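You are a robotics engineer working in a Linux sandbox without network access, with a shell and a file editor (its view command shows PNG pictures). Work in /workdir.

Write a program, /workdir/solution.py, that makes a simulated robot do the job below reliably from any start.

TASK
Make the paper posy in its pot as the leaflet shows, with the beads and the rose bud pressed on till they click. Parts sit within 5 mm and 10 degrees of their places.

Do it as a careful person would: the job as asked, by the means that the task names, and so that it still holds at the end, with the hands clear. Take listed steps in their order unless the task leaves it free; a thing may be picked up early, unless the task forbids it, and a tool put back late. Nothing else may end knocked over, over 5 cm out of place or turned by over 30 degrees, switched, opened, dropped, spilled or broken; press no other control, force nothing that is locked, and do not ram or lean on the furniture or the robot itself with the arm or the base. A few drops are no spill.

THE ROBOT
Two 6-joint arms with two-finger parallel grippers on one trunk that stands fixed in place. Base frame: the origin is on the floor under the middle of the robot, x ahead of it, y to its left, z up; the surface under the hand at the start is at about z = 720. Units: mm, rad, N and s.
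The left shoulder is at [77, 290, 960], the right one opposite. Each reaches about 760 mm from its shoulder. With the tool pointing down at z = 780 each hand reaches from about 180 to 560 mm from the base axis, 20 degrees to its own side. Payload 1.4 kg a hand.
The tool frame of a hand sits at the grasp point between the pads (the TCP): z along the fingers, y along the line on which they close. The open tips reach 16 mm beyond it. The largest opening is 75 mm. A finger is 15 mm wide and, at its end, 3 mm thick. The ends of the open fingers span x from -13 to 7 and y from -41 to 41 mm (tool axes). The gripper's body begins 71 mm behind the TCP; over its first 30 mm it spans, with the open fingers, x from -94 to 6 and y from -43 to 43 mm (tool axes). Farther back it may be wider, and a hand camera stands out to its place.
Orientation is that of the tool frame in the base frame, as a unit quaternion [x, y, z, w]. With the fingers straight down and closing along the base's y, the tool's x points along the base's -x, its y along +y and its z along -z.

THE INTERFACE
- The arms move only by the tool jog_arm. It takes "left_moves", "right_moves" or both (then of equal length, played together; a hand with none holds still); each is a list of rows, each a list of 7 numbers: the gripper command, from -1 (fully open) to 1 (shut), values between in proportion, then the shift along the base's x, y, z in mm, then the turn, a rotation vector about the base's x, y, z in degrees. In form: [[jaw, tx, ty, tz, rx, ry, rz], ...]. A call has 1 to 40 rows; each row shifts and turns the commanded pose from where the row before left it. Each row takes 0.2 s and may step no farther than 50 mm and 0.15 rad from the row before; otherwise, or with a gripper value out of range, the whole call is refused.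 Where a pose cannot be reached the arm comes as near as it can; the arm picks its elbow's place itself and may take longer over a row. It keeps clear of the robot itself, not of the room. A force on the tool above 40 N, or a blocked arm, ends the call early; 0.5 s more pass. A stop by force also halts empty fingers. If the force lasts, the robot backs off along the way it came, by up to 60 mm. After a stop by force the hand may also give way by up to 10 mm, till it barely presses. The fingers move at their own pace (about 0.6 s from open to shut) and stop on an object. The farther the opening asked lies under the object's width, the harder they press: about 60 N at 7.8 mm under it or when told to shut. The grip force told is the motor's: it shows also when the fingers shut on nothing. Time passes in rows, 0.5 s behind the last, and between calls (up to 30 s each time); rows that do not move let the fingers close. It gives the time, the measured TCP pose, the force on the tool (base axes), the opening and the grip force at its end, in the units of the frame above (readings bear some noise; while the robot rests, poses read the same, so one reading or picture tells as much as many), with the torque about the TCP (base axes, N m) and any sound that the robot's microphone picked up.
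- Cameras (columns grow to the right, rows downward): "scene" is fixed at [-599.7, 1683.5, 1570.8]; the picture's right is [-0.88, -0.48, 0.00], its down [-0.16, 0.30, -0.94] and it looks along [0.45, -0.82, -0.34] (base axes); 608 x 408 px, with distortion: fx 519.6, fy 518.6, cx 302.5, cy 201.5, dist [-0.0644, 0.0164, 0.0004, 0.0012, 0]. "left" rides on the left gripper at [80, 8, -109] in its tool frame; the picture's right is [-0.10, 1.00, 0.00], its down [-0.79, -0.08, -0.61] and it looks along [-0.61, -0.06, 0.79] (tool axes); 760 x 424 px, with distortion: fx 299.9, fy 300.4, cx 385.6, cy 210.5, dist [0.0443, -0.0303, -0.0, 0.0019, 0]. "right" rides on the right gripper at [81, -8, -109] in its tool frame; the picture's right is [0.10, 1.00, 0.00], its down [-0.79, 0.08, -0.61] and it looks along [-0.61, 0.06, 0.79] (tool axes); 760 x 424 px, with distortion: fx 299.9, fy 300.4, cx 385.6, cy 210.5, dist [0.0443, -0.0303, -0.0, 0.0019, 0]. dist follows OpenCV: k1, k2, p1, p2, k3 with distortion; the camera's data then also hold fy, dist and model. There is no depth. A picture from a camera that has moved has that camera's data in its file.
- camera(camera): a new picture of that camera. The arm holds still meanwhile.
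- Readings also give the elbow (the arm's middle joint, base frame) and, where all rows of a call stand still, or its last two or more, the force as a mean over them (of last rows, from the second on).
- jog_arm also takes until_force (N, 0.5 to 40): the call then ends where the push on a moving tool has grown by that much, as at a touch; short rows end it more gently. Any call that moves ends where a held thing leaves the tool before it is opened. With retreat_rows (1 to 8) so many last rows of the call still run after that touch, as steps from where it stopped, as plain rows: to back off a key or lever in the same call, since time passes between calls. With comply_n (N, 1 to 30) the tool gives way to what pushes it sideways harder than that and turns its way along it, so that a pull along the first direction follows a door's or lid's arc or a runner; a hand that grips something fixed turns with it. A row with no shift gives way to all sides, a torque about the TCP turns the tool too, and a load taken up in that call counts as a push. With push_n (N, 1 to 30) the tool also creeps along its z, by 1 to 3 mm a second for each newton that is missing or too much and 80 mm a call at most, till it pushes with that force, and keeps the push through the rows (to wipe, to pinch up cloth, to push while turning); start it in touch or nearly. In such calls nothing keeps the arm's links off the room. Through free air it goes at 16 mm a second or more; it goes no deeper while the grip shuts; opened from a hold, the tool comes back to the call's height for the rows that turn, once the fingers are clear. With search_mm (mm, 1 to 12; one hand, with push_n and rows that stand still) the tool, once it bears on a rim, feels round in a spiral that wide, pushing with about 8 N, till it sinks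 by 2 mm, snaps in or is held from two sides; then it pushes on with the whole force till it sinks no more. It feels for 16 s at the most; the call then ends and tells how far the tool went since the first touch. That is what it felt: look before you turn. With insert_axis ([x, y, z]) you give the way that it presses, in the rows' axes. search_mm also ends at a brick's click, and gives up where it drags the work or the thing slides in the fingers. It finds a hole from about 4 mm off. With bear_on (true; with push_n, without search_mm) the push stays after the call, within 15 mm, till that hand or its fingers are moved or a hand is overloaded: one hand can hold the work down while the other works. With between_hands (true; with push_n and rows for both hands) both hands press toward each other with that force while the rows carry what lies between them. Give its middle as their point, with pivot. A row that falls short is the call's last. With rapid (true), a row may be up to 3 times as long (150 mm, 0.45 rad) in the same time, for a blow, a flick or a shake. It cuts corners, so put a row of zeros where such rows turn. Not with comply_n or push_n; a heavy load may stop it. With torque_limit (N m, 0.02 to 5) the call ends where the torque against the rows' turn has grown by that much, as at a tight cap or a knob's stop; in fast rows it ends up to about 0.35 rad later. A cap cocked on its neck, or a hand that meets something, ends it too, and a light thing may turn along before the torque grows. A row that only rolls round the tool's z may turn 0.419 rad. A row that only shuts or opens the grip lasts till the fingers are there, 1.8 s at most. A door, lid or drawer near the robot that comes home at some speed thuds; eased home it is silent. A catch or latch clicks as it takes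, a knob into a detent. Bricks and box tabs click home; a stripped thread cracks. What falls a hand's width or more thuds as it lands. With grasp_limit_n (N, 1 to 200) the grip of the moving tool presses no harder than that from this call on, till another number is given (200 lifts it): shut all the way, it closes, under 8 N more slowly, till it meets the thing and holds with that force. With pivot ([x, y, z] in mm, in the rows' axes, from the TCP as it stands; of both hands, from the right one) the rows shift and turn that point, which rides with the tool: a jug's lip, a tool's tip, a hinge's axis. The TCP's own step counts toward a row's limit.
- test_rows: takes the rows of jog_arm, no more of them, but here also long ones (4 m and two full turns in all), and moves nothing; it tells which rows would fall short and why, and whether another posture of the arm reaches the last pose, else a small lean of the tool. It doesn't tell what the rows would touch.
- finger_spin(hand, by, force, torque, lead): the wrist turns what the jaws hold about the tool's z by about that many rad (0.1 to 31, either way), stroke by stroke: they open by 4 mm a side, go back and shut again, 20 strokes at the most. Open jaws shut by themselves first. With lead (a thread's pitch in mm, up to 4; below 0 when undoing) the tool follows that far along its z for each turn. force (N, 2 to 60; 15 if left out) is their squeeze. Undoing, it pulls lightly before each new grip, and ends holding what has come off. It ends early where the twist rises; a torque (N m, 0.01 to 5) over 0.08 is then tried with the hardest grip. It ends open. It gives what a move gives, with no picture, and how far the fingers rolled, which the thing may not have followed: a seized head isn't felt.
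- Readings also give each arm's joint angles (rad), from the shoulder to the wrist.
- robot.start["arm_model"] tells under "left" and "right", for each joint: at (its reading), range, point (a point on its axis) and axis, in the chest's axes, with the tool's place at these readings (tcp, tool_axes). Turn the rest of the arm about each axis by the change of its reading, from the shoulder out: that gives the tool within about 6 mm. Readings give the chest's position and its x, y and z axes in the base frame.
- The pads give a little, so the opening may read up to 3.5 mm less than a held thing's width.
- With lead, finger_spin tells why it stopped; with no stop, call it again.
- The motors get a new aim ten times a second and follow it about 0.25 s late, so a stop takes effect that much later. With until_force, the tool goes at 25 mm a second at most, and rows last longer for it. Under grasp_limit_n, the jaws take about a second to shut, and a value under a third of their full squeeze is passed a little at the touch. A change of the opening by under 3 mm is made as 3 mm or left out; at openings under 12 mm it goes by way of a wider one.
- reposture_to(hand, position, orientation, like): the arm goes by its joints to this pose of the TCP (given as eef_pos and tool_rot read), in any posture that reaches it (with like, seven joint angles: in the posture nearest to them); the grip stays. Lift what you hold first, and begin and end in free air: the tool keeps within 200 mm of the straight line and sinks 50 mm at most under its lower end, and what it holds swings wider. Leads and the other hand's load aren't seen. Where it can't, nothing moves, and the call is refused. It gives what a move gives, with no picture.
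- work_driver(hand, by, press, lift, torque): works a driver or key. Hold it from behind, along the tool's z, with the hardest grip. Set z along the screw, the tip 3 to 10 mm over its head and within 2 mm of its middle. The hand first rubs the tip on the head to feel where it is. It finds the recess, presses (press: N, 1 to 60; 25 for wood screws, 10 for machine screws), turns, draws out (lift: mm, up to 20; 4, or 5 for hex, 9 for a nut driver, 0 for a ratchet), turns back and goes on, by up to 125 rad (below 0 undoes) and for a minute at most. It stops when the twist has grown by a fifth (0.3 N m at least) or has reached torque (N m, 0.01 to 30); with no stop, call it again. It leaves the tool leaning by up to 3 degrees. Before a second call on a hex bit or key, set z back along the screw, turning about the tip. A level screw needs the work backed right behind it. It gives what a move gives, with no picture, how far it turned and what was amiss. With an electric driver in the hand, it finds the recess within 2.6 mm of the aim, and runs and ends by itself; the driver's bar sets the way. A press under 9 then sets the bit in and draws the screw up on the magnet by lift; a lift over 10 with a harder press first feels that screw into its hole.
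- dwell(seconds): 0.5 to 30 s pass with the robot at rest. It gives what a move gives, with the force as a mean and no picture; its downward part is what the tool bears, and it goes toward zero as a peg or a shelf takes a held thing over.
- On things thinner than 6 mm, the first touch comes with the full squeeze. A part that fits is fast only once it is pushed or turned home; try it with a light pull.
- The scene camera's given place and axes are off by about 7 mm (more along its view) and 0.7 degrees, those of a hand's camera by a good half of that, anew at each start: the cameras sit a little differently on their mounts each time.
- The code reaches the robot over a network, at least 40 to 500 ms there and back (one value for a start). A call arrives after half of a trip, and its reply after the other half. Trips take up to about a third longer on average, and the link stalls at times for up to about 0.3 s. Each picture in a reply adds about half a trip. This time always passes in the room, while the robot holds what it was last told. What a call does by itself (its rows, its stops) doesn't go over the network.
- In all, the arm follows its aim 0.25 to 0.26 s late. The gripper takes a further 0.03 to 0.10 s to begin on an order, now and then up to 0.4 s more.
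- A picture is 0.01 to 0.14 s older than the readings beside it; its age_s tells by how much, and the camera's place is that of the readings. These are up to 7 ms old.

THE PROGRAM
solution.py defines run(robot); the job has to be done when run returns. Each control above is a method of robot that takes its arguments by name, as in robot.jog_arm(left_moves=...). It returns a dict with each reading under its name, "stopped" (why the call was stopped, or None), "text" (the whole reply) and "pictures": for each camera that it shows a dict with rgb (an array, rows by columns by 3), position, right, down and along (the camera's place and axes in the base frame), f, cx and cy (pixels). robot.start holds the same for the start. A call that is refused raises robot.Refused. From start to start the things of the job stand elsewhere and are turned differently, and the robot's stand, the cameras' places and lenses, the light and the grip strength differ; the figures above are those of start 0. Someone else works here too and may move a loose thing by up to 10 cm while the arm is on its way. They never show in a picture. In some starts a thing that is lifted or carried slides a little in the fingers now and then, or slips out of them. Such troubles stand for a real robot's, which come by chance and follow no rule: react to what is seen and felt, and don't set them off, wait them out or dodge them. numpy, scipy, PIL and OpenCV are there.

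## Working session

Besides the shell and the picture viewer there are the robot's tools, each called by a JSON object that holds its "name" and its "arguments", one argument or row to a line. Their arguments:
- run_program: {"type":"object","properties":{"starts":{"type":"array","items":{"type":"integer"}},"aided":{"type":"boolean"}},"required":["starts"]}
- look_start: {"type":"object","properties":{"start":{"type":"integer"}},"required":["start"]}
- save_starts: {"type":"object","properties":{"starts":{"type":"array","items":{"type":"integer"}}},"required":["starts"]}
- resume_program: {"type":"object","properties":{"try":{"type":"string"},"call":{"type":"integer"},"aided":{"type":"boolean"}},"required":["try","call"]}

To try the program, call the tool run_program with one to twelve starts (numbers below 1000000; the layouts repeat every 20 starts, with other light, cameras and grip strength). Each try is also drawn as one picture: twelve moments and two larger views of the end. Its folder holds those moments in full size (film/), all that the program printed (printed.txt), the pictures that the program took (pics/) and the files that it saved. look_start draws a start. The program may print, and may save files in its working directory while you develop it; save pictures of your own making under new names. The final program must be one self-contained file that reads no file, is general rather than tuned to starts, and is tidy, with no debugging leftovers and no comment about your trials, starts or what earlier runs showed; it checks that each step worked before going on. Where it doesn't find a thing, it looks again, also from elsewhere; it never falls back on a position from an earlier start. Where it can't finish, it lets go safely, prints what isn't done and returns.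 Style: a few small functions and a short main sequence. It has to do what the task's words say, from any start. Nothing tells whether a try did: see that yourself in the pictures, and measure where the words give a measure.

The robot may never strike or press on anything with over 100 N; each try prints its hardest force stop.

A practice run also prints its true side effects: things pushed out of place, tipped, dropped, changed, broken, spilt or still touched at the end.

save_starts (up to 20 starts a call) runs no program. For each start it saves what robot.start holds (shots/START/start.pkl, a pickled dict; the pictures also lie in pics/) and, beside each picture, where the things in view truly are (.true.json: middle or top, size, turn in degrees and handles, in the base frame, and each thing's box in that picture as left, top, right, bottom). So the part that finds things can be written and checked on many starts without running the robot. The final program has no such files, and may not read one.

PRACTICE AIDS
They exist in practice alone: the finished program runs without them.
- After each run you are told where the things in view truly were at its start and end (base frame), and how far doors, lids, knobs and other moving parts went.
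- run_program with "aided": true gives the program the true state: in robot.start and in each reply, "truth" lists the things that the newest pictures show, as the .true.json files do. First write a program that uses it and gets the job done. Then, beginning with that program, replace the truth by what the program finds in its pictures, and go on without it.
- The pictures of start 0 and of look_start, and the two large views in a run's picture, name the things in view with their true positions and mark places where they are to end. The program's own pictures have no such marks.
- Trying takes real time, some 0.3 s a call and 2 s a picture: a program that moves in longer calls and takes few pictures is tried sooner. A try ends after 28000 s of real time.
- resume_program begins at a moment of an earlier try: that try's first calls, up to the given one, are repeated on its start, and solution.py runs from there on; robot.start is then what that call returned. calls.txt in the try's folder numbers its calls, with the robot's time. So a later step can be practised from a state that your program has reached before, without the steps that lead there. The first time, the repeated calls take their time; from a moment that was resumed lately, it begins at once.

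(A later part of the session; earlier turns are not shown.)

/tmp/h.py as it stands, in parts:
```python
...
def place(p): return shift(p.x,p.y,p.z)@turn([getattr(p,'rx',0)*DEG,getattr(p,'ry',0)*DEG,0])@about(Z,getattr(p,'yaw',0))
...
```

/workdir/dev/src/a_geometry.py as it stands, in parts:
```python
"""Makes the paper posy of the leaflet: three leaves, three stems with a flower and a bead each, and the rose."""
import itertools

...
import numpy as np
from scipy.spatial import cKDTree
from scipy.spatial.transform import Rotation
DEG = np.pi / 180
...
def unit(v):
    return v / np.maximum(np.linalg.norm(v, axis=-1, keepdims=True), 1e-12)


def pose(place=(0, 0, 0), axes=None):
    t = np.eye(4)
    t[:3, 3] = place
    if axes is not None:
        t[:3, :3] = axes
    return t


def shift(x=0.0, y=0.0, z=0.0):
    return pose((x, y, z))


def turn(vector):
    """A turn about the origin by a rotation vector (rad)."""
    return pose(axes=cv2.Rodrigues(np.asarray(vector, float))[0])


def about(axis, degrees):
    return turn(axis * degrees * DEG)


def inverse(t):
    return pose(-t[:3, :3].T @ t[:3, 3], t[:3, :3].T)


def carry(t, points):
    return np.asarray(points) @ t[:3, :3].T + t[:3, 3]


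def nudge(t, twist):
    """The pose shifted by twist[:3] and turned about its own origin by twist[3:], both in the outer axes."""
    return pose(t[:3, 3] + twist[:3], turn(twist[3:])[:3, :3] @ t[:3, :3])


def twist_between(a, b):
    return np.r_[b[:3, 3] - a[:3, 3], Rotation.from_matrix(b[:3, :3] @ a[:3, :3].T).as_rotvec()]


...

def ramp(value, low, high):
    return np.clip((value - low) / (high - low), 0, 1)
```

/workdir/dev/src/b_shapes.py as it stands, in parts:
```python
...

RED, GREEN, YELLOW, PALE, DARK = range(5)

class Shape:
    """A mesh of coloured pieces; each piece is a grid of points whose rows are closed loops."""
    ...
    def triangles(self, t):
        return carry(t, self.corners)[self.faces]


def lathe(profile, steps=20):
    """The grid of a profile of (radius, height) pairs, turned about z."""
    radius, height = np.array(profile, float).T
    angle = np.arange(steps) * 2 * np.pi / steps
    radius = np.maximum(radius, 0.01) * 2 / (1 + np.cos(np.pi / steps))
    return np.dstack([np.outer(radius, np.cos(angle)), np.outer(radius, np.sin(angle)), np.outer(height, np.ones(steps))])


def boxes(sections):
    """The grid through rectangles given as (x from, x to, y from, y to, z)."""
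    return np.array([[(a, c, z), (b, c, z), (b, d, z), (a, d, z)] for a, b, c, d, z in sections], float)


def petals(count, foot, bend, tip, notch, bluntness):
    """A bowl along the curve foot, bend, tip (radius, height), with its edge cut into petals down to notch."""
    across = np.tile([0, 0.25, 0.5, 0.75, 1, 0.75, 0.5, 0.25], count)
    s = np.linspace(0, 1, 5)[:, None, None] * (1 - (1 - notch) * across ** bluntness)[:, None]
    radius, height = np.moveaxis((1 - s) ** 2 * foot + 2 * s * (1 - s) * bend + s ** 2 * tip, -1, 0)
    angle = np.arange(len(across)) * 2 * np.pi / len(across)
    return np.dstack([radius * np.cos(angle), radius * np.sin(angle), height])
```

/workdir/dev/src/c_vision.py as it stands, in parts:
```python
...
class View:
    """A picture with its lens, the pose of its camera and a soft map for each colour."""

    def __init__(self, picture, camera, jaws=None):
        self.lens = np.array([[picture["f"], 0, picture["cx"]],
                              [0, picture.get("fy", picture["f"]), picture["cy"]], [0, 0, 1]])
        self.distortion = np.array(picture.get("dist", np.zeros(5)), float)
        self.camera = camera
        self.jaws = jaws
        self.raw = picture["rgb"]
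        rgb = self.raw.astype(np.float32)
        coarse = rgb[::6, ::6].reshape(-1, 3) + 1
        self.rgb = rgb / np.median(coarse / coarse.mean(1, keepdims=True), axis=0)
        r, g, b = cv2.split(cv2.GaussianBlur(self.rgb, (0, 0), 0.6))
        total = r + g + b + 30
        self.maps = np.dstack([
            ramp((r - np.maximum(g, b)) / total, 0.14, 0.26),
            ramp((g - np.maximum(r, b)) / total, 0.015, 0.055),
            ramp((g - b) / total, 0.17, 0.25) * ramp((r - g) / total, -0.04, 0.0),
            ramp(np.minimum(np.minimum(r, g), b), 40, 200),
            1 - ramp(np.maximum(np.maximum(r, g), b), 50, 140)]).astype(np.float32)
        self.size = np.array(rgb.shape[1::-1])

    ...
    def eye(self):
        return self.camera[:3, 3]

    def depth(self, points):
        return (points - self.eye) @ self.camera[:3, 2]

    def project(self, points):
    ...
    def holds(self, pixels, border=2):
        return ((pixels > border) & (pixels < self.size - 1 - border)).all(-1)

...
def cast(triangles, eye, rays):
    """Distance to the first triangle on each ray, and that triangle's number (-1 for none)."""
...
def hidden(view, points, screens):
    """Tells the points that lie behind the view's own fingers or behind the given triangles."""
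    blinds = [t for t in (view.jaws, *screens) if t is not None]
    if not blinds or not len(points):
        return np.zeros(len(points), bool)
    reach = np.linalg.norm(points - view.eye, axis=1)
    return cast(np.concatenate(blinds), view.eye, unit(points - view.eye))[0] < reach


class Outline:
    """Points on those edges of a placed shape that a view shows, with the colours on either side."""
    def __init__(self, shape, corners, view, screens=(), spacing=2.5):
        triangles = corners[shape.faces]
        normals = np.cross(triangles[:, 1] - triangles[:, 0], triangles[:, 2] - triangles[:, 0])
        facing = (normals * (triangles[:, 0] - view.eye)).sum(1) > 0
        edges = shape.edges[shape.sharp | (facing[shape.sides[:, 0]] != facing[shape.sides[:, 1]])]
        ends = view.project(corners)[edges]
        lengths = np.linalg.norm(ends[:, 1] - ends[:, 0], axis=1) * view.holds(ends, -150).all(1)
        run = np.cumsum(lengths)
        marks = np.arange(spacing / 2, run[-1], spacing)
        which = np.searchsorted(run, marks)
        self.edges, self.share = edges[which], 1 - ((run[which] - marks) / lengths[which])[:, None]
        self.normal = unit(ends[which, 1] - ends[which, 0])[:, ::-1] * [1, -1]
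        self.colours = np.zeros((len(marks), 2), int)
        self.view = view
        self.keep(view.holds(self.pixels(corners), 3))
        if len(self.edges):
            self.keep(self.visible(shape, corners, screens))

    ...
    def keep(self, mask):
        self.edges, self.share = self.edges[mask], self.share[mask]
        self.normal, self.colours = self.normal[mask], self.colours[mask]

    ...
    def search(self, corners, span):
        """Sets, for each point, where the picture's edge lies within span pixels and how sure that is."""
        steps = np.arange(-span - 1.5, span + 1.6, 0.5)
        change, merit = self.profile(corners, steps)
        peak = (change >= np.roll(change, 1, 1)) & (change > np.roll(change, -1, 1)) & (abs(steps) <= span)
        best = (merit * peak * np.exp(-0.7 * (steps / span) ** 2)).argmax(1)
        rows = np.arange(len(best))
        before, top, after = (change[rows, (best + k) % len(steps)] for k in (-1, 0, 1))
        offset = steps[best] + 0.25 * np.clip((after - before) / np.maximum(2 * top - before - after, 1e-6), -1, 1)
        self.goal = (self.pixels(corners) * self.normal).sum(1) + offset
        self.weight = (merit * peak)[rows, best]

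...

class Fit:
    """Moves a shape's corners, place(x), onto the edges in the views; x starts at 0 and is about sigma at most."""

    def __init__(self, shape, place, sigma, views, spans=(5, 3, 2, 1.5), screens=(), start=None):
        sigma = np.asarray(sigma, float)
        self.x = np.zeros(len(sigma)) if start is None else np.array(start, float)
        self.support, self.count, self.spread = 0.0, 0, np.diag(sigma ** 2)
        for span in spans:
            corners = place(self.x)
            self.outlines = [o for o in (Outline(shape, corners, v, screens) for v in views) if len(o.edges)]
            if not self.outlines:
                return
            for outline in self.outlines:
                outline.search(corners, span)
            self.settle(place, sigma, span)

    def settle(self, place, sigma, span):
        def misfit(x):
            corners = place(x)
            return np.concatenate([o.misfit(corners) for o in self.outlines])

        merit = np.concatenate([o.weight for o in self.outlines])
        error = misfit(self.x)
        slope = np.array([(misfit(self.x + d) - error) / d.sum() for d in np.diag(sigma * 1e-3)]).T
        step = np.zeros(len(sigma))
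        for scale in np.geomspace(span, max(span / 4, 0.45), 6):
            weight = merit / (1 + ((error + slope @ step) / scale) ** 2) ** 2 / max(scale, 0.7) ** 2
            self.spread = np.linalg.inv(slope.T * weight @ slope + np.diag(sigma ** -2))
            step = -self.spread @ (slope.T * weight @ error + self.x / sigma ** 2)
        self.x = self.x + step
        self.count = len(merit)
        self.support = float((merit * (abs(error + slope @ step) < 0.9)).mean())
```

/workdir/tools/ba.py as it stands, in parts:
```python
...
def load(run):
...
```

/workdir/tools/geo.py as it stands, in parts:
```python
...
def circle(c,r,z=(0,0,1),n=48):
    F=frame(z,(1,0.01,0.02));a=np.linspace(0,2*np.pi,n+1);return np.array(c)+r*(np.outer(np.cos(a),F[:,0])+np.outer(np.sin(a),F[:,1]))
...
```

View /workdir/view/a.png

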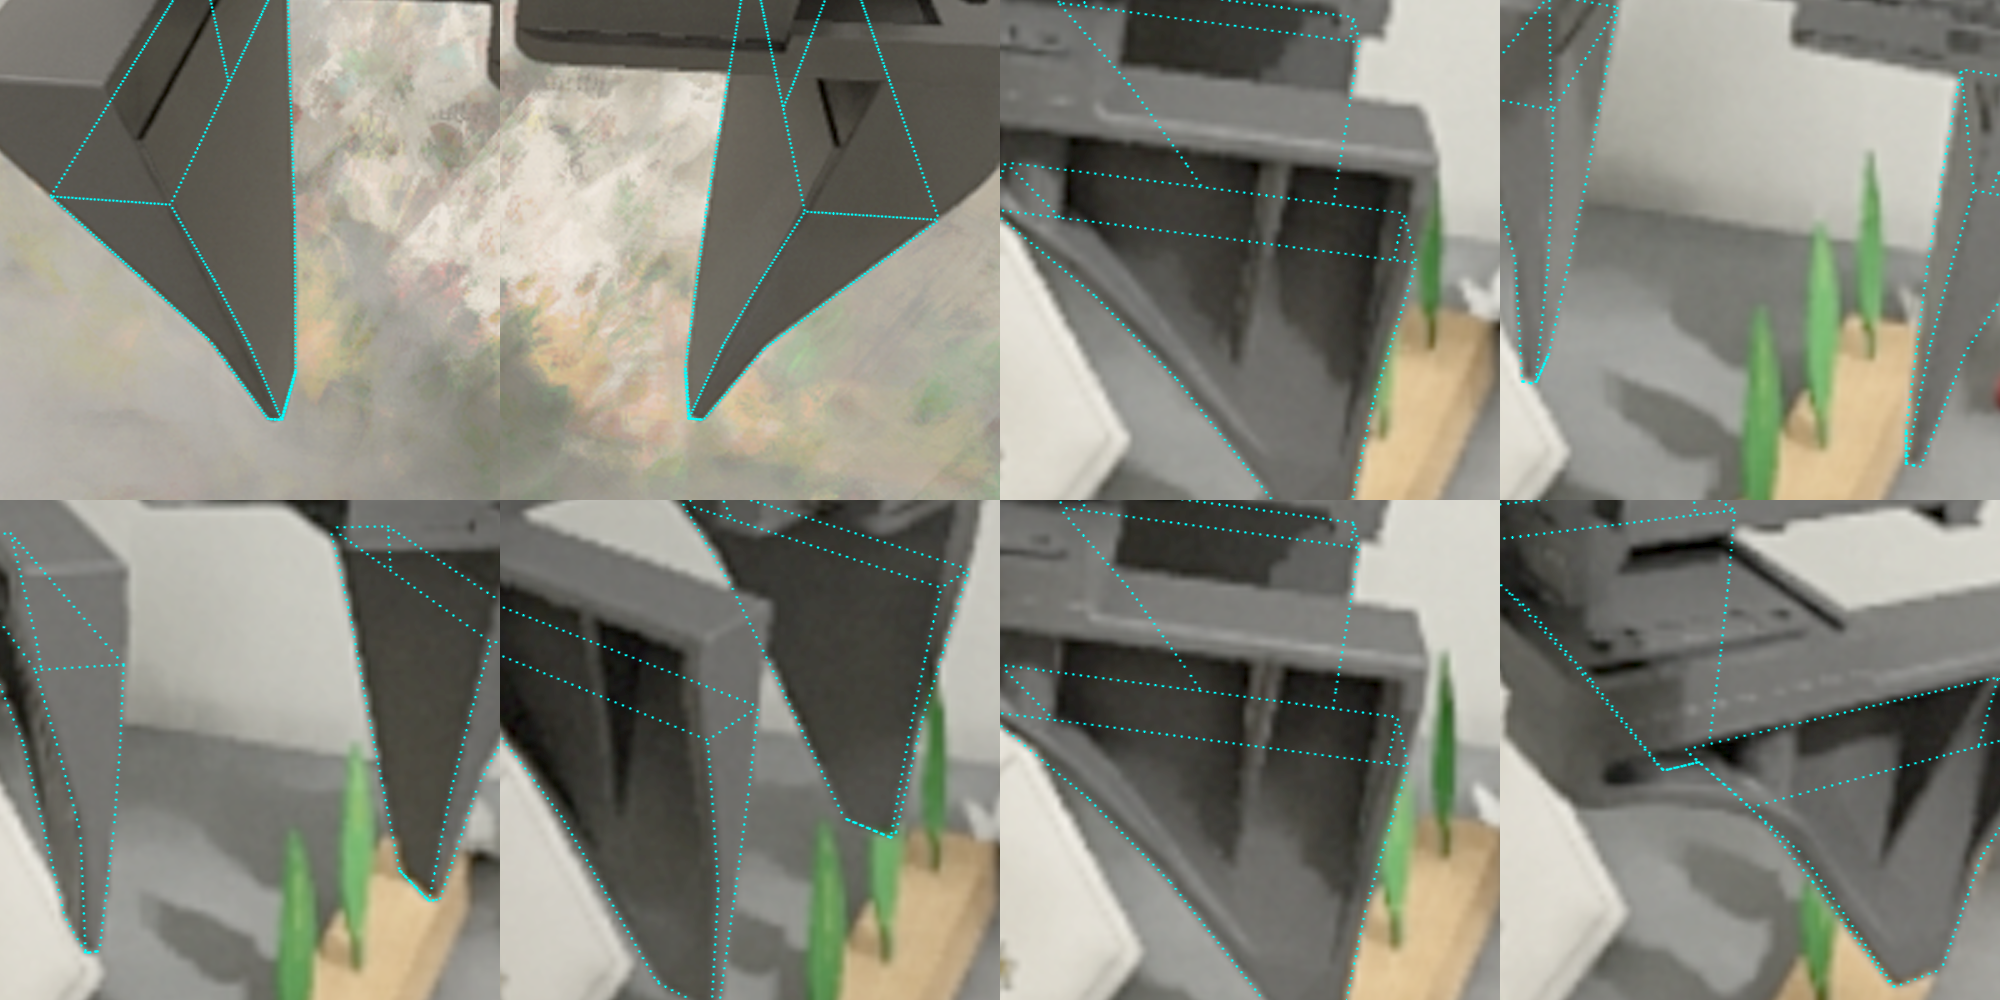

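```bash
cd /workdir/dev/src; python3 - <<'E'
s=open('a_geometry.py').read()
s=s.replace('''def nudge(t, twist):''','''def displace(twist):
    return pose(twist[:3], turn(twist[3:])[:3, :3])


def nudge(t, twist):''')
s=s.replace('''def ramp(''','''def grid_of(*axes):
    return np.stack(np.meshgrid(*axes, indexing="ij"), -1)


def ramp(''')
s=s.replace('''class Trouble''','')
open('a_geometry.py','w').write(s)

s=open('b_shapes.py').read()
s=s.replace('RED, GREEN, YELLOW, PALE, DARK = range(5)','RED, GREEN, YELLOW, PALE, DARK, WOOD = range(6)')
s=s.replace('''        return carry(t, self.corners)[self.faces]
''','''        return carry(t, self.corners)[self.faces]

    @functools.cached_property
    def skin(self):
        """Points some 2.5 mm apart, all over the surface."""
        points = []
        for a, b, c in self.corners[self.faces]:
            u, v = (np.linspace(0, 1, int(np.linalg.norm(edge) / 2) + 2)[:, None] for edge in (b - a, c - b))
            points.append((a + u[:, None] * (b - a + v * (c - b))).reshape(-1, 3))
        points = np.concatenate(points)
        return points[np.unique(np.round(points / 2.5), axis=0, return_index=True)[1]]
''')
s+='''def bowl(colour, hub_height, *petal_form):
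    hub = lathe([(7, 0), (7, hub_height), (2.2, hub_height), (2.2, 0)], 16)
    return Shape((petals(*petal_form), colour), (hub, [colour, colour, DARK]))


def stem(collar, length):
    profile = [(0, 0), (3, 0), (3, collar - 8), (7, collar), (1.8, collar), (1.8, length - 2), (0.8, length), (0, length)]
    return Shape((lathe(profile, 14), [GREEN] * 4 + [PALE] * 3))


def leaf():
    outline = [(0, 0), (4, 0), (4, 34), (8.8, 40), (13.8, 50), (16.2, 60), (16.1, 70), (14.1, 80), (10.7, 90), (6.3, 100),
               (0.2, 112.3)]
    return Shape((boxes([(-1, 1, -half, half, z) for half, z in outline]), GREEN))


def bead():
    latitude = np.linspace(-0.9, np.pi / 2, 9)
    return Shape((lathe([(0, 0), *zip(7.6 * np.cos(latitude), 5.95 + 7.6 * np.sin(latitude))], 16), YELLOW))


# The mouths of the pot's sockets, z pointing out of them.
MIDDLE_SOCKET = shift(z=85)
ROUND_SOCKETS = [about(Z, 120 * k) @ shift(28.7, 0, 83.1) @ about(Y, 23.2) for k in range(3)]
FLAT_SOCKETS = [about(Z, 120 * k + 60) @ shift(43.2, 0, 78.5) @ about(Y, 44) for k in range(3)]


def pot():
    body = lathe([(36.4, 0), (47.1, 50.9), (50, 50.9), (50, 60), (44.7, 60), (0, 60)], 36)
    tube = lathe([(5.8, -28), (5.8, 0), (4.05, 0), (4.05, -12)], 14)
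    sleeve = boxes([(-a, a, -b, b, z) for a, b, z in ((3.3, 6.45, -30), (3.3, 6.45, 0), (1.43, 4.47, 0), (1.43, 4.47, -12))])
    return Shape((body, [PALE] * 4 + [GREEN]), *[(carry(t, tube), GREEN) for t in (MIDDLE_SOCKET, *ROUND_SOCKETS)],
                 *[(carry(t, sleeve), GREEN) for t in FLAT_SOCKETS])


def racks():
    return Shape(*[(boxes([(-a, a, y - 95, y + 95, 0), (-a, a, y - 95, y + 95, 27.2), (0, 0, y, y, 27.2)]), WOOD)
                   for a, y in ((18.1, -200), (20.1, 200))])


FINGER = np.array([(-5.9, 5.8, 0.2, 3, 14.9), (-28, 5.8, 0.8, 7.6, -10.6), (-43.6, 6, 2, 14.2, -27.5),
                   (-61.5, 6.2, 3.7, 20.7, -43.6), (-90, 7, 3.7, 24, -48), (-90, 7, 3.7, 24, -62)])


@functools.lru_cache(None)
def gripper(opening):
    finger = boxes([FINGER[0] * [1, 1, 0, 0, 1], *FINGER]) + Y * opening / 2
    body = boxes([(-44, -44, 0, 0, -60), (-94, 8, -52, 52, -60), (-94, 8, -52, 52, -86), (-76, -12, -32, 32, -86),
                  (-76, -12, -32, 32, -190)])
    return Shape((finger, DARK), (finger * [1, -1, 1], DARK), (body, DARK))


POT, RACKS, LEAF, BEAD = pot(), racks(), leaf(), bead()
SHORT_STEM, LONG_STEM = stem(75, 89), stem(102, 130)
FLOWER = bowl(PALE, 5, 6, (5, 0), (17.9, 7.2), (23.7, 16.9), 0.39, 1.12)
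CALYX = bowl(GREEN, 3.5, 5, (5, 0), (20.4, 0), (26.4, 9.3), 0.28, 1.14)
LARGE_CUP = bowl(RED, 4, 5, (2, 0), (26.4, -0.5), (28.5, 25.8), 0.88, 1.9)
MIDDLE_CUP = bowl(RED, 4, 5, (4.2, 0), (21.7, 2), (20.85, 25.6), 0.89, 2.3)
SMALL_CUP = bowl(RED, 4, 4, (4, 0), (14.3, -0.4), (14.3, 24.3), 0.91, 1.9)
BUD = Shape((lathe([(0, 0), (7.1, 0), (8.3, 1.2), (8.3, 24), (5.1, 27.2), (0, 27.2)], 16), RED))


'''
open('b_shapes.py','w').write(s)
s=open('a_geometry.py').read().replace('import itertools','import functools\nimport itertools');open('a_geometry.py','w').write(s)

s=open('c_vision.py').read()
s=s.replace('''            1 - ramp(np.maximum(np.maximum(r, g), b), 50, 140)])''','''            1 - ramp(np.maximum(np.maximum(r, g), b), 50, 140),
            ramp((g - b) / total, 0.04, 0.07) * ramp((r - g) / total, 0.02, 0.045)])''')
s=s[:s.index('class Fit:')]+'''class Fit:
    """Moves shapes onto their edges in pictures. A sighting is (shape, view, place, screens): place(x) is the shape's
    pose and screens are triangles that may hide it. x starts at 0 and is about sigma at most."""

    def __init__(self, sightings, sigma, spans=(5, 3, 2, 1.5), start=None):
        self.sightings, self.sigma = sightings, np.asarray(sigma, float)
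        self.x = np.zeros(len(sigma)) if start is None else np.array(start, float)
        for span in spans:
            self.outlines = [Outline(shape, corners, view, screens)
                             for (shape, view, _, screens), corners in zip(sightings, self.corners(self.x))]
            for outline, corners in zip(self.outlines, self.corners(self.x)):
                outline.search(corners, span)
            self.settle(span)

    def corners(self, x):
        return [carry(place(x), shape.corners) for shape, _, place, _ in self.sightings]

    def misfit(self, x):
        return np.concatenate([outline.misfit(corners) for outline, corners in zip(self.outlines, self.corners(x))])

    def settle(self, span):
        merit = np.concatenate([outline.weight for outline in self.outlines])
        error = self.misfit(self.x)
        slope = np.array([(self.misfit(self.x + d) - error) / d.sum() for d in np.diag(self.sigma * 1e-3)]).T
        step = np.zeros(len(self.x))
        for scale in np.geomspace(span, max(span / 4, 0.45), 6):
            weight = merit / (1 + ((error + slope @ step) / scale) ** 2) ** 2 / max(scale, 0.7) ** 2
            self.spread = np.linalg.inv(slope.T * weight @ slope + np.diag(self.sigma ** -2))
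            step = -self.spread @ (slope.T * weight @ error + self.x / self.sigma ** 2)
        self.x = self.x + step
        agree = merit * (abs(error + slope @ step) < 0.9)
        self.counts = np.array([len(outline.weight) for outline in self.outlines])
        self.votes = np.array([share.sum() for share in np.split(agree, np.cumsum(self.counts)[:-1])])

    def support(self, which=slice(None)):
        """The share of the expected edges that the pictures bear out."""
        return self.votes[which].sum() / (self.counts[which].sum() + 10)


'''
s=s.replace('''        steps = np.arange(-span - 1.5, span + 1.6, 0.5)
''','''        if not len(self.edges):
            self.goal = self.weight = np.zeros(0)
            return
        steps = np.arange(-span - 1.5, span + 1.6, 0.5)
''')
s=s.replace('''        self.keep(view.holds(self.pixels(corners), 3))
''','''        self.keep(view.holds(self.pixels(corners), 3) & (view.depth(self.points(corners)) > 30))
''')
s=s.replace('''    blinds = [t for t in (view.jaws, *screens) if t is not None]
    if not blinds or not len(points):
        return np.zeros(len(points), bool)
    reach = np.linalg.norm(points - view.eye, axis=1)
    return cast(np.concatenate(blinds), view.eye, unit(points - view.eye))[0] < reach
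''','''    blinds = np.concatenate([view.jaws, *screens])
    pixels, outlines = view.project(points), view.project(blinds)
    near = ((outlines.max(1) > pixels.min(0) - 15) & (outlines.min(1) < pixels.max(0) + 15)).all(1)
    if not near.any():
        return np.zeros(len(points), bool)
    return cast(blinds[near], view.eye, unit(points - view.eye))[0] < np.linalg.norm(points - view.eye, axis=1)
''')
s=s.replace('def __init__(self, picture, camera, jaws=None):','def __init__(self, picture, camera, jaws=np.zeros((0, 3, 3))):')
open('c_vision.py','w').write(s)
E
cat > d_arm.py <<'E'
# ---------------------------------------------------------------- the arms

LINKS = [shift(), shift(x=20), shift(z=264), shift(245, 0, 60), shift(z=-74), shift()]
AXES = np.array([Z, Y, Y, Y, X, Z])
STRAIGHT = np.array([0, 0, 1, 1, 1, 0]) * np.pi / 2
DOWN = about(Y, 180)
FLANGE = DOWN @ shift(44, 0, 166.3)
LOWEST = np.array([-2.5, -1.5, 0.36, -1.52, 0.05, -2.04])
HIGHEST = np.array([2.5, 2.04, 3.0, 1.52, 3.09, 2.04])
WEIGHTS = np.array([0, 14.4, 9.6, 4.5, 3.4, 6.9])
CENTRES = np.array([(0, 0, 0, 1), (0, 0, 132, 1), (122, 0, 30, 1), (0, 0, -74, 1), (0, 0, -20, 1), (-5, 0, -75, 1)])
SAG = np.array([0, 0.055, 0, 0.4, 1.0, 0]) * DEG                  # rad per N m that the readings don't show
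GIVE = 1 / np.array([70, 70, 52, 15, 12, 12])                     # rad per N m between order and reading
FRICTION = np.array([3, 5.5, 5.5, 4.5, 4, 4]) / 1000              # rad that a moving joint trails its order
PLAY = 0.0023                                                     # rad of backlash each way in the first joint


def foot_of(side):
    return shift(60, -300 * side, 960)


def senses(side):
    return np.array([side, 1, 1, 1, -side, -side])


def frames(side, joints):
    """The poses of an arm's six links and of its tool, for one or many sets of joint angles."""
    t, chain = foot_of(side), []
    for link, axis, angle in zip(LINKS, AXES, np.moveaxis((joints - STRAIGHT) * senses(side), -1, 0)):
        k = pose(axes=np.cross(np.eye(3), axis)) - np.diag([0, 0, 0, 1])
        t = t @ link @ (np.eye(4) + np.multiply.outer(np.sin(angle), k) + np.multiply.outer(1 - np.cos(angle), k @ k))
        chain.append(t)
    return np.stack(chain + [t @ FLANGE], -3)


def joints_for(side, tool):
    """The joint angles for one or many poses of the tool; nan where the arm is too short."""
    wrist = inverse(foot_of(side)) @ tool @ inverse(FLANGE)
    ahead, aside, up = np.moveaxis(wrist[..., :3, 3], -1, 0)
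    swing = np.arctan2(aside, ahead)
    outward, across = (np.cos(a)[..., None] * wrist[..., 0, :3] + np.sin(a)[..., None] * wrist[..., 1, :3]
                       for a in (swing, swing + np.pi / 2))
    pitch = np.arctan2(outward[..., 2], wrist[..., 2, 2])
    x, z = np.hypot(ahead, aside) - 20 + 74 * np.sin(pitch), up + 74 * np.cos(pitch)
    span, upper, fore = np.hypot(x, z), 264, np.hypot(245, 60)
    with np.errstate(invalid="ignore"):
        shoulder = np.arctan2(x, z) - np.arccos((upper ** 2 + span ** 2 - fore ** 2) / (2 * upper * span))
        elbow = np.pi - np.arccos((upper ** 2 + fore ** 2 - span ** 2) / (2 * upper * fore)) + np.arctan2(60, 245)
    return np.stack([side * swing, shoulder, elbow, pitch + np.pi - shoulder - elbow,
                     np.pi / 2 + side * np.arcsin(np.clip(across[..., 2], -1, 1)),
                     -side * np.arctan2(across[..., 0], across[..., 1])], -1)


def levers(side, chain, points):
    """How points (one for each link, or one for all) move per radian of each joint: joint, point, xyz."""
    axes = np.einsum("jab,jb->ja", chain[:6, :3, :3], AXES) * senses(side)[:, None]
    return np.cross(axes[:, None], np.atleast_2d(points) - chain[:6, None, :3, 3])


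def weight_torques(side, joints):
    chain = frames(side, joints)
    centres = np.einsum("jab,jb->ja", chain[:6, :3], CENTRES)
    return -np.triu(levers(side, chain, centres)[..., 2]) @ WEIGHTS / 1000


class Arm:
    """Where an arm truly is, by its readings and its calibrated errors, and the orders that take it elsewhere."""

    def __init__(self, name, start):
        self.name, self.side = name, 1 if name == "right" else -1
        self.errors = np.array([np.zeros(6), SAG, np.zeros(6), np.zeros(6)])   # joints, sag, camera mount, arm's foot
        self.play, self.swing, self.bias, self.jaw, self.load = 0.0, None, np.zeros(6), -1.0, None
        self.read(start)
        self.order = self.motors
        picture = start["pictures"][name]
        axes = Rotation.from_matrix(np.transpose([picture["right"], picture["down"], picture["along"]])).as_matrix()
        self.given_mount = inverse(frames(self.side, self.motors)[-1]) @ pose(picture["position"], axes)

    def read(self, reply):
        axes = Rotation.from_quat(reply[self.name + "_tool_rot"]).as_matrix()
        self.motors = joints_for(self.side, pose(reply[self.name + "_eef_pos"], axes))
        self.opening = reply[self.name + "_width"]
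        self.force = np.array(reply.get(self.name + "_mean force", reply[self.name + "_force"]))
        self.take_up_play(self.motors[0])

    def take_up_play(self, swing):
        if self.swing is not None:
            self.play = np.clip(self.play - (swing - self.swing), -PLAY, PLAY)
        self.swing = swing

    @property
    def posture(self):
        """The readings with the backlash, and the torques that the arm's weight puts on its joints."""
        return self.motors + np.eye(6)[0] * self.play, weight_torques(self.side, self.motors)

    def true_joints(self, readings, torques):
        return readings + self.errors[0] + self.errors[1] * torques

    @property
    def joints(self):
        return self.true_joints(*self.posture)

    @property
    def footing(self):
        return foot_of(self.side) @ displace(self.errors[3]) @ inverse(foot_of(self.side))

    @property
    def mount(self):
        return nudge(self.given_mount, self.errors[2])

    def tool_at(self, joints):
        return self.footing @ frames(self.side, joints)[..., -1, :, :]

    @property
    def tool(self):
        return self.tool_at(self.joints)

    def reach(self, tool):
        return joints_for(self.side, inverse(self.footing) @ tool)

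    def slack(self, joints):
        """How far the nearest joint is from its limit (rad); -1 out of reach."""
        motors = joints - self.errors[0]
        return np.nan_to_num(np.minimum(motors - LOWEST, HIGHEST - motors).min(-1), nan=-1)

    def motors_for(self, joints):
        rough = joints - self.errors[0]
        return rough - self.errors[1] * weight_torques(self.side, rough)

    def deflection(self, force, point):
        """The angles by which the orders must lead for the arm to exert this force at this point."""
        return GIVE * (levers(self.side, self.footing @ frames(self.side, self.joints), point)[:, 0] @ force) / 1000

    def rows_to(self, orders):
        tools = frames(self.side, np.array([self.order, *orders]))[:, -1]
        self.order = orders[-1]
        return [[self.jaw, *map(float, twist_between(a, b) / [1, 1, 1, DEG, DEG, DEG])] for a, b in zip(tools, tools[1:])]


class Trouble(Exception):
    """A step has gone wrong."""


class Robot:
    """The two arms and the calls that move them."""

    def __init__(self, link):
        self.link, self.clicks = link, 0
        self.arms = self.right, self.left = Arm("right", link.start), Arm("left", link.start)

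    def other(self, arm):
        return self.left if arm is self.right else self.right

    def jog(self, arm, rows, **options):
        for first in range(0, len(rows), 40):
            reply = self.link.jog_arm(**{arm.name + "_moves": rows[first:first + 40]}, **options)
            for each in self.arms:
                each.read(reply)
            self.clicks += "click" in reply["text"].lower()
            if reply["stopped"] or "out of reach" in reply["text"]:
                arm.order, arm.bias = arm.motors, np.zeros(6)
                raise Trouble(f"the {arm.name} arm was stopped: {reply['stopped'] or 'out of reach'}")

    def follow(self, arm, path, lead=0.0, rest=1):
        """Runs through a list of true joint angles, one a row, with the orders ahead by friction, backlash and lead."""
        steps = np.diff([arm.joints, *path], axis=0)
        headings = np.clip(steps / 0.002, -1, 1)
        trail = FRICTION * FORWARD + np.eye(6)[0] * PLAY
        orders = [arm.motors_for(joints) + trail * heading + arm.bias + lead for joints, heading in zip(path, headings)]
        for joints in path:
            if abs(joints[0] - path[-1][0]) > 4 * PLAY:
                arm.take_up_play(joints[0] - arm.errors[0, 0])
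        self.jog(arm, arm.rows_to(orders) + [[arm.jaw, 0, 0, 0, 0, 0, 0]] * rest)

    def look(self, arm):
        picture = self.link.camera(camera=arm.name)["pictures"][arm.name]
        view = View(picture, arm.tool @ arm.mount, gripper(round(arm.opening)).triangles(arm.tool))
        view.arm, view.posture, view.tool, view.picture = arm, arm.posture, arm.tool, picture
        return view


FORWARD = 0.8


E
cat > e_calibrate.py <<'E'
# ---------------------------------------------------------------- calibration

def fingers_mask(view):
    mask = np.zeros(view.size[::-1], np.uint8)
    for triangle in view.project(view.jaws):
        cv2.fillConvexPoly(mask, np.round(triangle).astype(np.int32), 1)
    return cv2.dilate(mask, np.ones((15, 15))) > 0


def find_fingers(arm, views):
    """Sets the camera's mount by the open fingers, which stand still in all views. Returns how sure it is."""
    still = dict(views[0].picture, rgb=np.median([view.raw for view in views], axis=0))
    tips = Shape(*[((boxes([FINGER[0] * [1, 1, 0, 0, 1], *FINGER[:3]]) + 37.5 * Y) * [1, side, 1], DARK) for side in (1, -1)])
    sighting = (tips, View(still, arm.given_mount), lambda x: arm.given_mount @ inverse(nudge(arm.given_mount, x)), ())
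    fit = max((Fit([sighting], MOUNT_SPREAD, (12, 8, 5, 3, 2, 1.5), np.r_[guess, 0, 0, 0])
               for guess in (np.zeros(3), *np.eye(3) * 6, *np.eye(3) * -6)), key=Fit.support)
    arm.errors[2] = fit.x
    return fit.spread + np.diag([0.3, 0.3, 0.3, 0.002, 0.002, 0.002]) ** 2


def features(view):
    grey = cv2.cvtColor(view.raw, cv2.COLOR_RGB2GRAY)
    points, looks = cv2.SIFT_create(1200, contrastThreshold=0.02).detectAndCompute(grey, np.uint8(~fingers_mask(view)))
    if len(points) < 20:
        return np.zeros((1, 2)), np.zeros((1, 128), np.float32), np.ones(1)
    return (view.slopes([np.subtract(point.pt, 0.25) for point in points]), np.sqrt(looks / looks.sum(1, keepdims=True)),
            np.array([point.size for point in points]))


def matches(one, other):
    alike = one[1] @ other[1].T
    rows, best = np.arange(len(alike)), alike.argmax(1)
    mutual, first = alike.argmax(0)[best] == rows, alike[rows, best]
    alike[rows, best] = 0
    pairs = np.c_[rows, best][mutual & (1 - first < 0.55 * (1 - alike.max(1)))]
    if len(pairs) < 16:
        return pairs[:0]
    _, fits = cv2.findEssentialMat(one[0][pairs[:, 0]], other[0][pairs[:, 1]], np.eye(3), cv2.RANSAC, 0.999, 0.7 / 300)
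    return pairs[fits[:, 0] > 0] if fits is not None and fits.sum() >= 14 else pairs[:0]


def landmarks(views):
    """Points seen in three views or more, and for each sighting of one: its view, its point, its slopes, its weight."""
    found = [features(view) for view in views]
    first = np.cumsum([0] + [len(f[0]) for f in found])
    links = np.concatenate([matches(found[i], found[j]) + first[[i, j]]
                            for i, j in itertools.combinations(range(len(views)), 2)])
    track = connected_components(coo_matrix((np.ones(len(links)), links.T), (first[-1],) * 2), directed=False)[1]
    slopes, sizes = (np.concatenate([f[k] for f in found]) for k in (0, 2))
    source = np.repeat(np.arange(len(views)), np.diff(first))
    cameras = np.array([view.camera for view in views])[source]
    rays = unit(np.einsum("nij,nj->ni", cameras[:, :3, :3], np.c_[slopes, np.ones(len(slopes))]))
    points, members = [], []
    for number in np.flatnonzero(np.bincount(track) >= 3):
        seen = np.flatnonzero(track == number)
        across, eyes = np.eye(3) - rays[seen, :, None] * rays[seen, None], cameras[seen, :3, 3]
        if len(set(source[seen])) == len(seen) and np.linalg.eigvalsh(across.mean(0))[0] > 0.008:
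            point = np.linalg.solve(across.sum(0), np.einsum("nij,nj->i", across, eyes))
            if 100 < ((point - eyes) * rays[seen]).sum(1).min() < 900:
                points.append(point)
                members.append(seen)
    if len(points) < 100:
        raise Trouble("the cameras see too little to calibrate the arms")
    seen = np.concatenate(members)
    which = np.repeat(np.arange(len(points)), [len(m) for m in members])
    return np.array(points), (source[seen], which, slopes[seen], 1 / (1 + (sizes[seen] / 5) ** 2))


def place_view(view, wobble=0.0):
    arm = view.arm
    view.tool = arm.tool_at(arm.true_joints(*view.posture) + wobble)
    view.camera = view.tool @ arm.mount
    return view.camera


def camera_slopes(view, wobble):
    """How the view's camera moves with each of its arm's errors."""
    camera, errors, columns = place_view(view, wobble), view.arm.errors.reshape(-1), []
    for k in range(len(errors)):
        errors[k] += 1e-5
        columns.append(twist_between(camera, place_view(view, wobble)) / 1e-5)
        errors[k] -= 1e-5
    view.camera = camera
    return np.transpose(columns)


def normal_equations(cameras, points, sightings, scale):
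    """Least squares of the sightings with the points solved out: matrix and gradient for the cameras' twists, a
    function that gives the points' step from these twists, and the errors in pixels."""
    source, which, slopes, weight = sightings
    axes, away = cameras[source, :3, :3], points[which] - cameras[source, :3, 3]
    p = np.einsum("nji,nj->ni", axes, away)
    error = 300 * (p[:, :2] / p[:, 2:] - slopes)
    miss = np.linalg.norm(error, axis=1)
    root = np.sqrt(weight / (1 + (miss / scale) ** 2))[:, None] / max(scale / 2, 0.5)
    by_point = axes.transpose(0, 2, 1)
    by_point = (by_point[:, :2] - (p[:, :2] / p[:, 2:])[..., None] * by_point[:, 2:]) * (300 * root / p[:, 2:])[..., None]
    by_camera = np.concatenate([-by_point, np.cross(by_point, away[:, None])], 2)
    rows, count = np.arange(error.size + 1), len(error)
    a = bsr_matrix((by_camera, source, rows[:count + 1]), (2 * count, 6 * len(cameras)))
    b = bsr_matrix((by_point, which, rows[:count + 1]), (2 * count, 3 * len(points)))
    blocks = np.tile(np.eye(3) * 1e-6, (len(points), 1, 1))
    np.add.at(blocks, which, by_point.transpose(0, 2, 1) @ by_point)
    solve = bsr_matrix((np.linalg.inv(blocks), rows[:len(points)], rows[:len(points) + 1]))
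    error, mixed = (error * root).ravel(), (b.T @ a).toarray()
    alone, along = solve @ (b.T @ error), solve @ mixed
    return ((a.T @ a).toarray() - mixed.T @ along, a.T @ error - mixed.T @ alone,
            lambda twists: -(alone + along @ twists).reshape(-1, 3), miss)


def calibrate(robot, views):
    """Finds the errors of both arms, by making all views agree on the landmarks that they share."""
    spreads = []
    for arm, foot in ((robot.right, 1e-3), (robot.left, 1)):
        mount = find_fingers(arm, [view for view in views if view.arm is arm])
        spreads += [np.eye(6) * (2.5 * DEG) ** 2, np.diag(0.3 * SAG + 0.02 * DEG) ** 2, mount,
                    np.diag(foot * np.repeat([15, 0.7 * DEG], 3)) ** 2]
    for view in views:
        place_view(view)
        view.jaws = gripper(75).triangles(view.tool)
    points, sightings = landmarks(views)
    prior = np.linalg.inv(block_diag(*spreads, np.eye(6 * len(views)) * (0.05 * DEG) ** 2))
    x = np.zeros(len(prior))
    for scale in np.r_[np.geomspace(30, 0.5, 9), 0.5, 0.5]:
        slope = np.zeros((len(views), 6, len(x)))
        for k, view in enumerate(views):
            own, first = camera_slopes(view, x[48 + 6 * k:][:6]), 24 * robot.arms.index(view.arm)
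            slope[k, :, first:first + 24], slope[k, :, 48 + 6 * k:54 + 6 * k] = own, own[:, :6]
        slope = slope.reshape(-1, len(x))
        matrix, gradient, follow, miss = normal_equations(np.array([v.camera for v in views]), points, sightings, scale)
        step = -np.linalg.solve(slope.T @ matrix @ slope + prior, slope.T @ gradient + prior @ x)
        x, points = x + step, points + follow(slope @ step)
        for arm, change in zip(robot.arms, step[:48].reshape(2, 4, 6)):
            arm.errors += change
    if np.median(miss) > 0.8:
        raise Trouble("the views of the two arms don't agree")
    for k, view in enumerate(views):
        place_view(view, x[48 + 6 * k:][:6])
        view.jaws = gripper(75).triangles(view.tool)
    note("calibrated", len(points), len(miss), np.median(miss), x[48:].reshape(-1, 6).std(0) / DEG)
    return points


MOUNT_SPREAD = np.repeat([5, 0.4 * DEG], 3)


E
sed -i 's/^from scipy.spatial import cKDTree/from scipy.linalg import block_diag\nfrom scipy.sparse import bsr_matrix, coo_matrix\nfrom scipy.sparse.csgraph import connected_components\nfrom scipy.spatial import cKDTree/' a_geometry.py
cat > /workdir/tools/lib.py <<'E'
import glob,pickle,time,sys,os
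for _f in sorted(glob.glob('/workdir/dev/src/*.py')): exec(compile(open(_f).read(),_f,'exec'))
np.set_printoptions(precision=2,suppress=True,linewidth=200)
from PIL import Image
def note(*a): print(*[np.round(x,2) if isinstance(x,(float,np.floating)) else x for x in a])
def sheet(ims,cols,out='/workdir/view/a.png'):
    h=max(i.shape[0] for i in ims);w=max(i.shape[1] for i in ims);S=np.zeros((h*((len(ims)+cols-1)//cols),w*cols,3),np.uint8)
    for k,i in enumerate(ims): S[k//cols*h:k//cols*h+i.shape[0],k%cols*w:k%cols*w+i.shape[1]]=i
    Image.fromarray(S).save(out)
def overlay(view,things,c,mm=40,size=480,gain=1.4,screens=()):
    half=max(10,int(mm*300/max(view.depth(np.array(c,float)),40)));s=size/2/half
    x0,y0=np.round(view.project(np.array(c,float))-half).astype(int)
    M=np.array([[s,0,-x0*s+(s-1)/2],[0,s,-y0*s+(s-1)/2]],float)
    im=cv2.warpAffine(np.uint8(view.raw),M,(size,size),flags=cv2.INTER_CUBIC);im=(255*(im/255.)**(1/gain)).astype(np.uint8)
    for k,(shape,T) in enumerate(things):
        cs=carry(T,shape.corners);o=Outline(shape,cs,view,screens,spacing=max(1.2,5/s))
        for p in o.pixels(cs)@M[:,:2].T+M[:,2]: cv2.circle(im,tuple(np.round(p*16).astype(int)),11,[(0,255,255),(255,0,255)][k%2],-1,cv2.LINE_AA,4)
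    return np.ascontiguousarray(im[::-1,::-1])
E
cat > /tmp/c1.py <<'E'
exec(open('/workdir/tools/lib.py').read())
class L: pass
for s in range(3):
    log=pickle.load(open(f'/workdir/runs/006_start{s}/log.pkl','rb'));link=L();link.start=log[0];robot=Robot(link);views=[]
    for r in log[1:]:
        if 'state' in r:
            for h,p in r['pictures'].items():
                link.camera=lambda camera:r
                views.append(robot.look(getattr(robot,h)))
        elif 'cmd' in r:
            for a in robot.arms:a.read(r)
    sub=[v for v in views if v.arm is robot.right][::4]+[v for v in views if v.arm is robot.left][::3]
    t=time.time();calibrate(robot,sub);print(len(sub),time.time()-t)
    for a in robot.arms: print(a.errors[0]/DEG,a.errors[1]/DEG,a.errors[2][:3],a.errors[2][3:]/DEG,a.errors[3][:3],a.errors[3][3:]/DEG)
    V=pickle.load(open(f'/workdir/data/kba{s}.pkl','rb'))[0][:80]
    A=np.array([place_view(v)[:3,3]+v.camera[:3,2]*150 for v in views]);B=np.array([v['Ck']+v['Rk'][:,2]*150 for v in V])
    R=Rotation.align_vectors(B-B.mean(0),A-A.mean(0))[0];e=R.apply(A-A.mean(0))-B+B.mean(0)
    print('gauge',R.as_rotvec()/DEG,B.mean(0)-A.mean(0),'err',np.sqrt((e**2).mean(0)),abs(e).max(0),'ang',np.std([(R*Rotation.from_matrix(v.camera[:3,:3]@w['Rk'].T)).as_rotvec()/DEG for v,w in zip(views,V)],0))
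E
python3 /tmp/c1.py
```

```text
calibrated 675 3292 0.23 [0.03 0.01 0.01 0.01 0.02 0.03]
23 12.278321027755737
[ 0.78  0.19  0.3  -0.69  0.75  1.32] [0.   0.05 0.   0.42 1.   0.  ] [-1.98  0.6  -7.54] [-0.48  0.03  0.15] [-0. -0.  0.] [ 0. -0.  0.]
[-0.37  0.22  0.04  1.78  0.38  1.37] [ 0.    0.04 -0.    0.37  1.32  0.  ] [-5.61  1.91  5.15] [-0.24  0.31 -0.17] [ 3.97  1.22 -1.91] [-0.12  0.17  0.03]
gauge [-0.07 -0.24 -0.22] [-0.11 -1.14  0.56] err [0.28 0.46 0.34] [0.82 1.58 0.87] ang [0.06 0.06 0.07]
calibrated 697 3749 0.24 [0.02 0.02 0.01 0.01 0.03 0.02]
23 13.178694725036621
[-1.19  0.07  0.67  2.8  -0.96  4.29] [ 0.    0.06  0.    0.41  1.25 -0.  ] [ 2.26  2.2  -1.16] [-0.21 -0.18 -0.18] [ 0. -0.  0.] [ 0. -0. -0.]
[ 0.47  0.17  0.14 -0.45 -1.46 -3.67] [ 0.    0.05 -0.    0.34  1.51  0.  ] [-2.6  -4.86  5.85] [-0.03  0.59 -0.  ] [-5.73  2.83 -0.22] [-0.06  0.08 -0.04]
gauge [0.07 0.15 0.29] [-1.12  2.99  0.7 ] err [0.4  0.46 0.26] [1.16 1.46 0.69] ang [0.06 0.11 0.08]
calibrated 755 3555 0.21 [0.02 0.01 0.01 0.01 0.02 0.02]
23 10.438493728637695
[-0.68 -0.72  0.77  3.34  0.08 -1.21] [0.   0.07 0.   0.46 1.1  0.  ] [ 3.39 -1.81 -0.98] [-0.28  0.    0.27] [0. 0. 0.] [ 0.  0. -0.]
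[ 0.47 -0.19  0.32  1.18 -0.43  0.4 ] [ 0.    0.05 -0.    0.37  1.34  0.  ] [ 3.15  5.82 -7.24] [-0.35 -0.01  0.23] [-3.96 -1.93 -0.43] [-0.11 -0.3  -0.04]
gauge [ 0.03 -0.17  0.18] [0.04 2.39 3.88] err [0.42 0.53 0.38] [1.3  1.57 2.44] ang [0.07 0.08 0.1 ]
```

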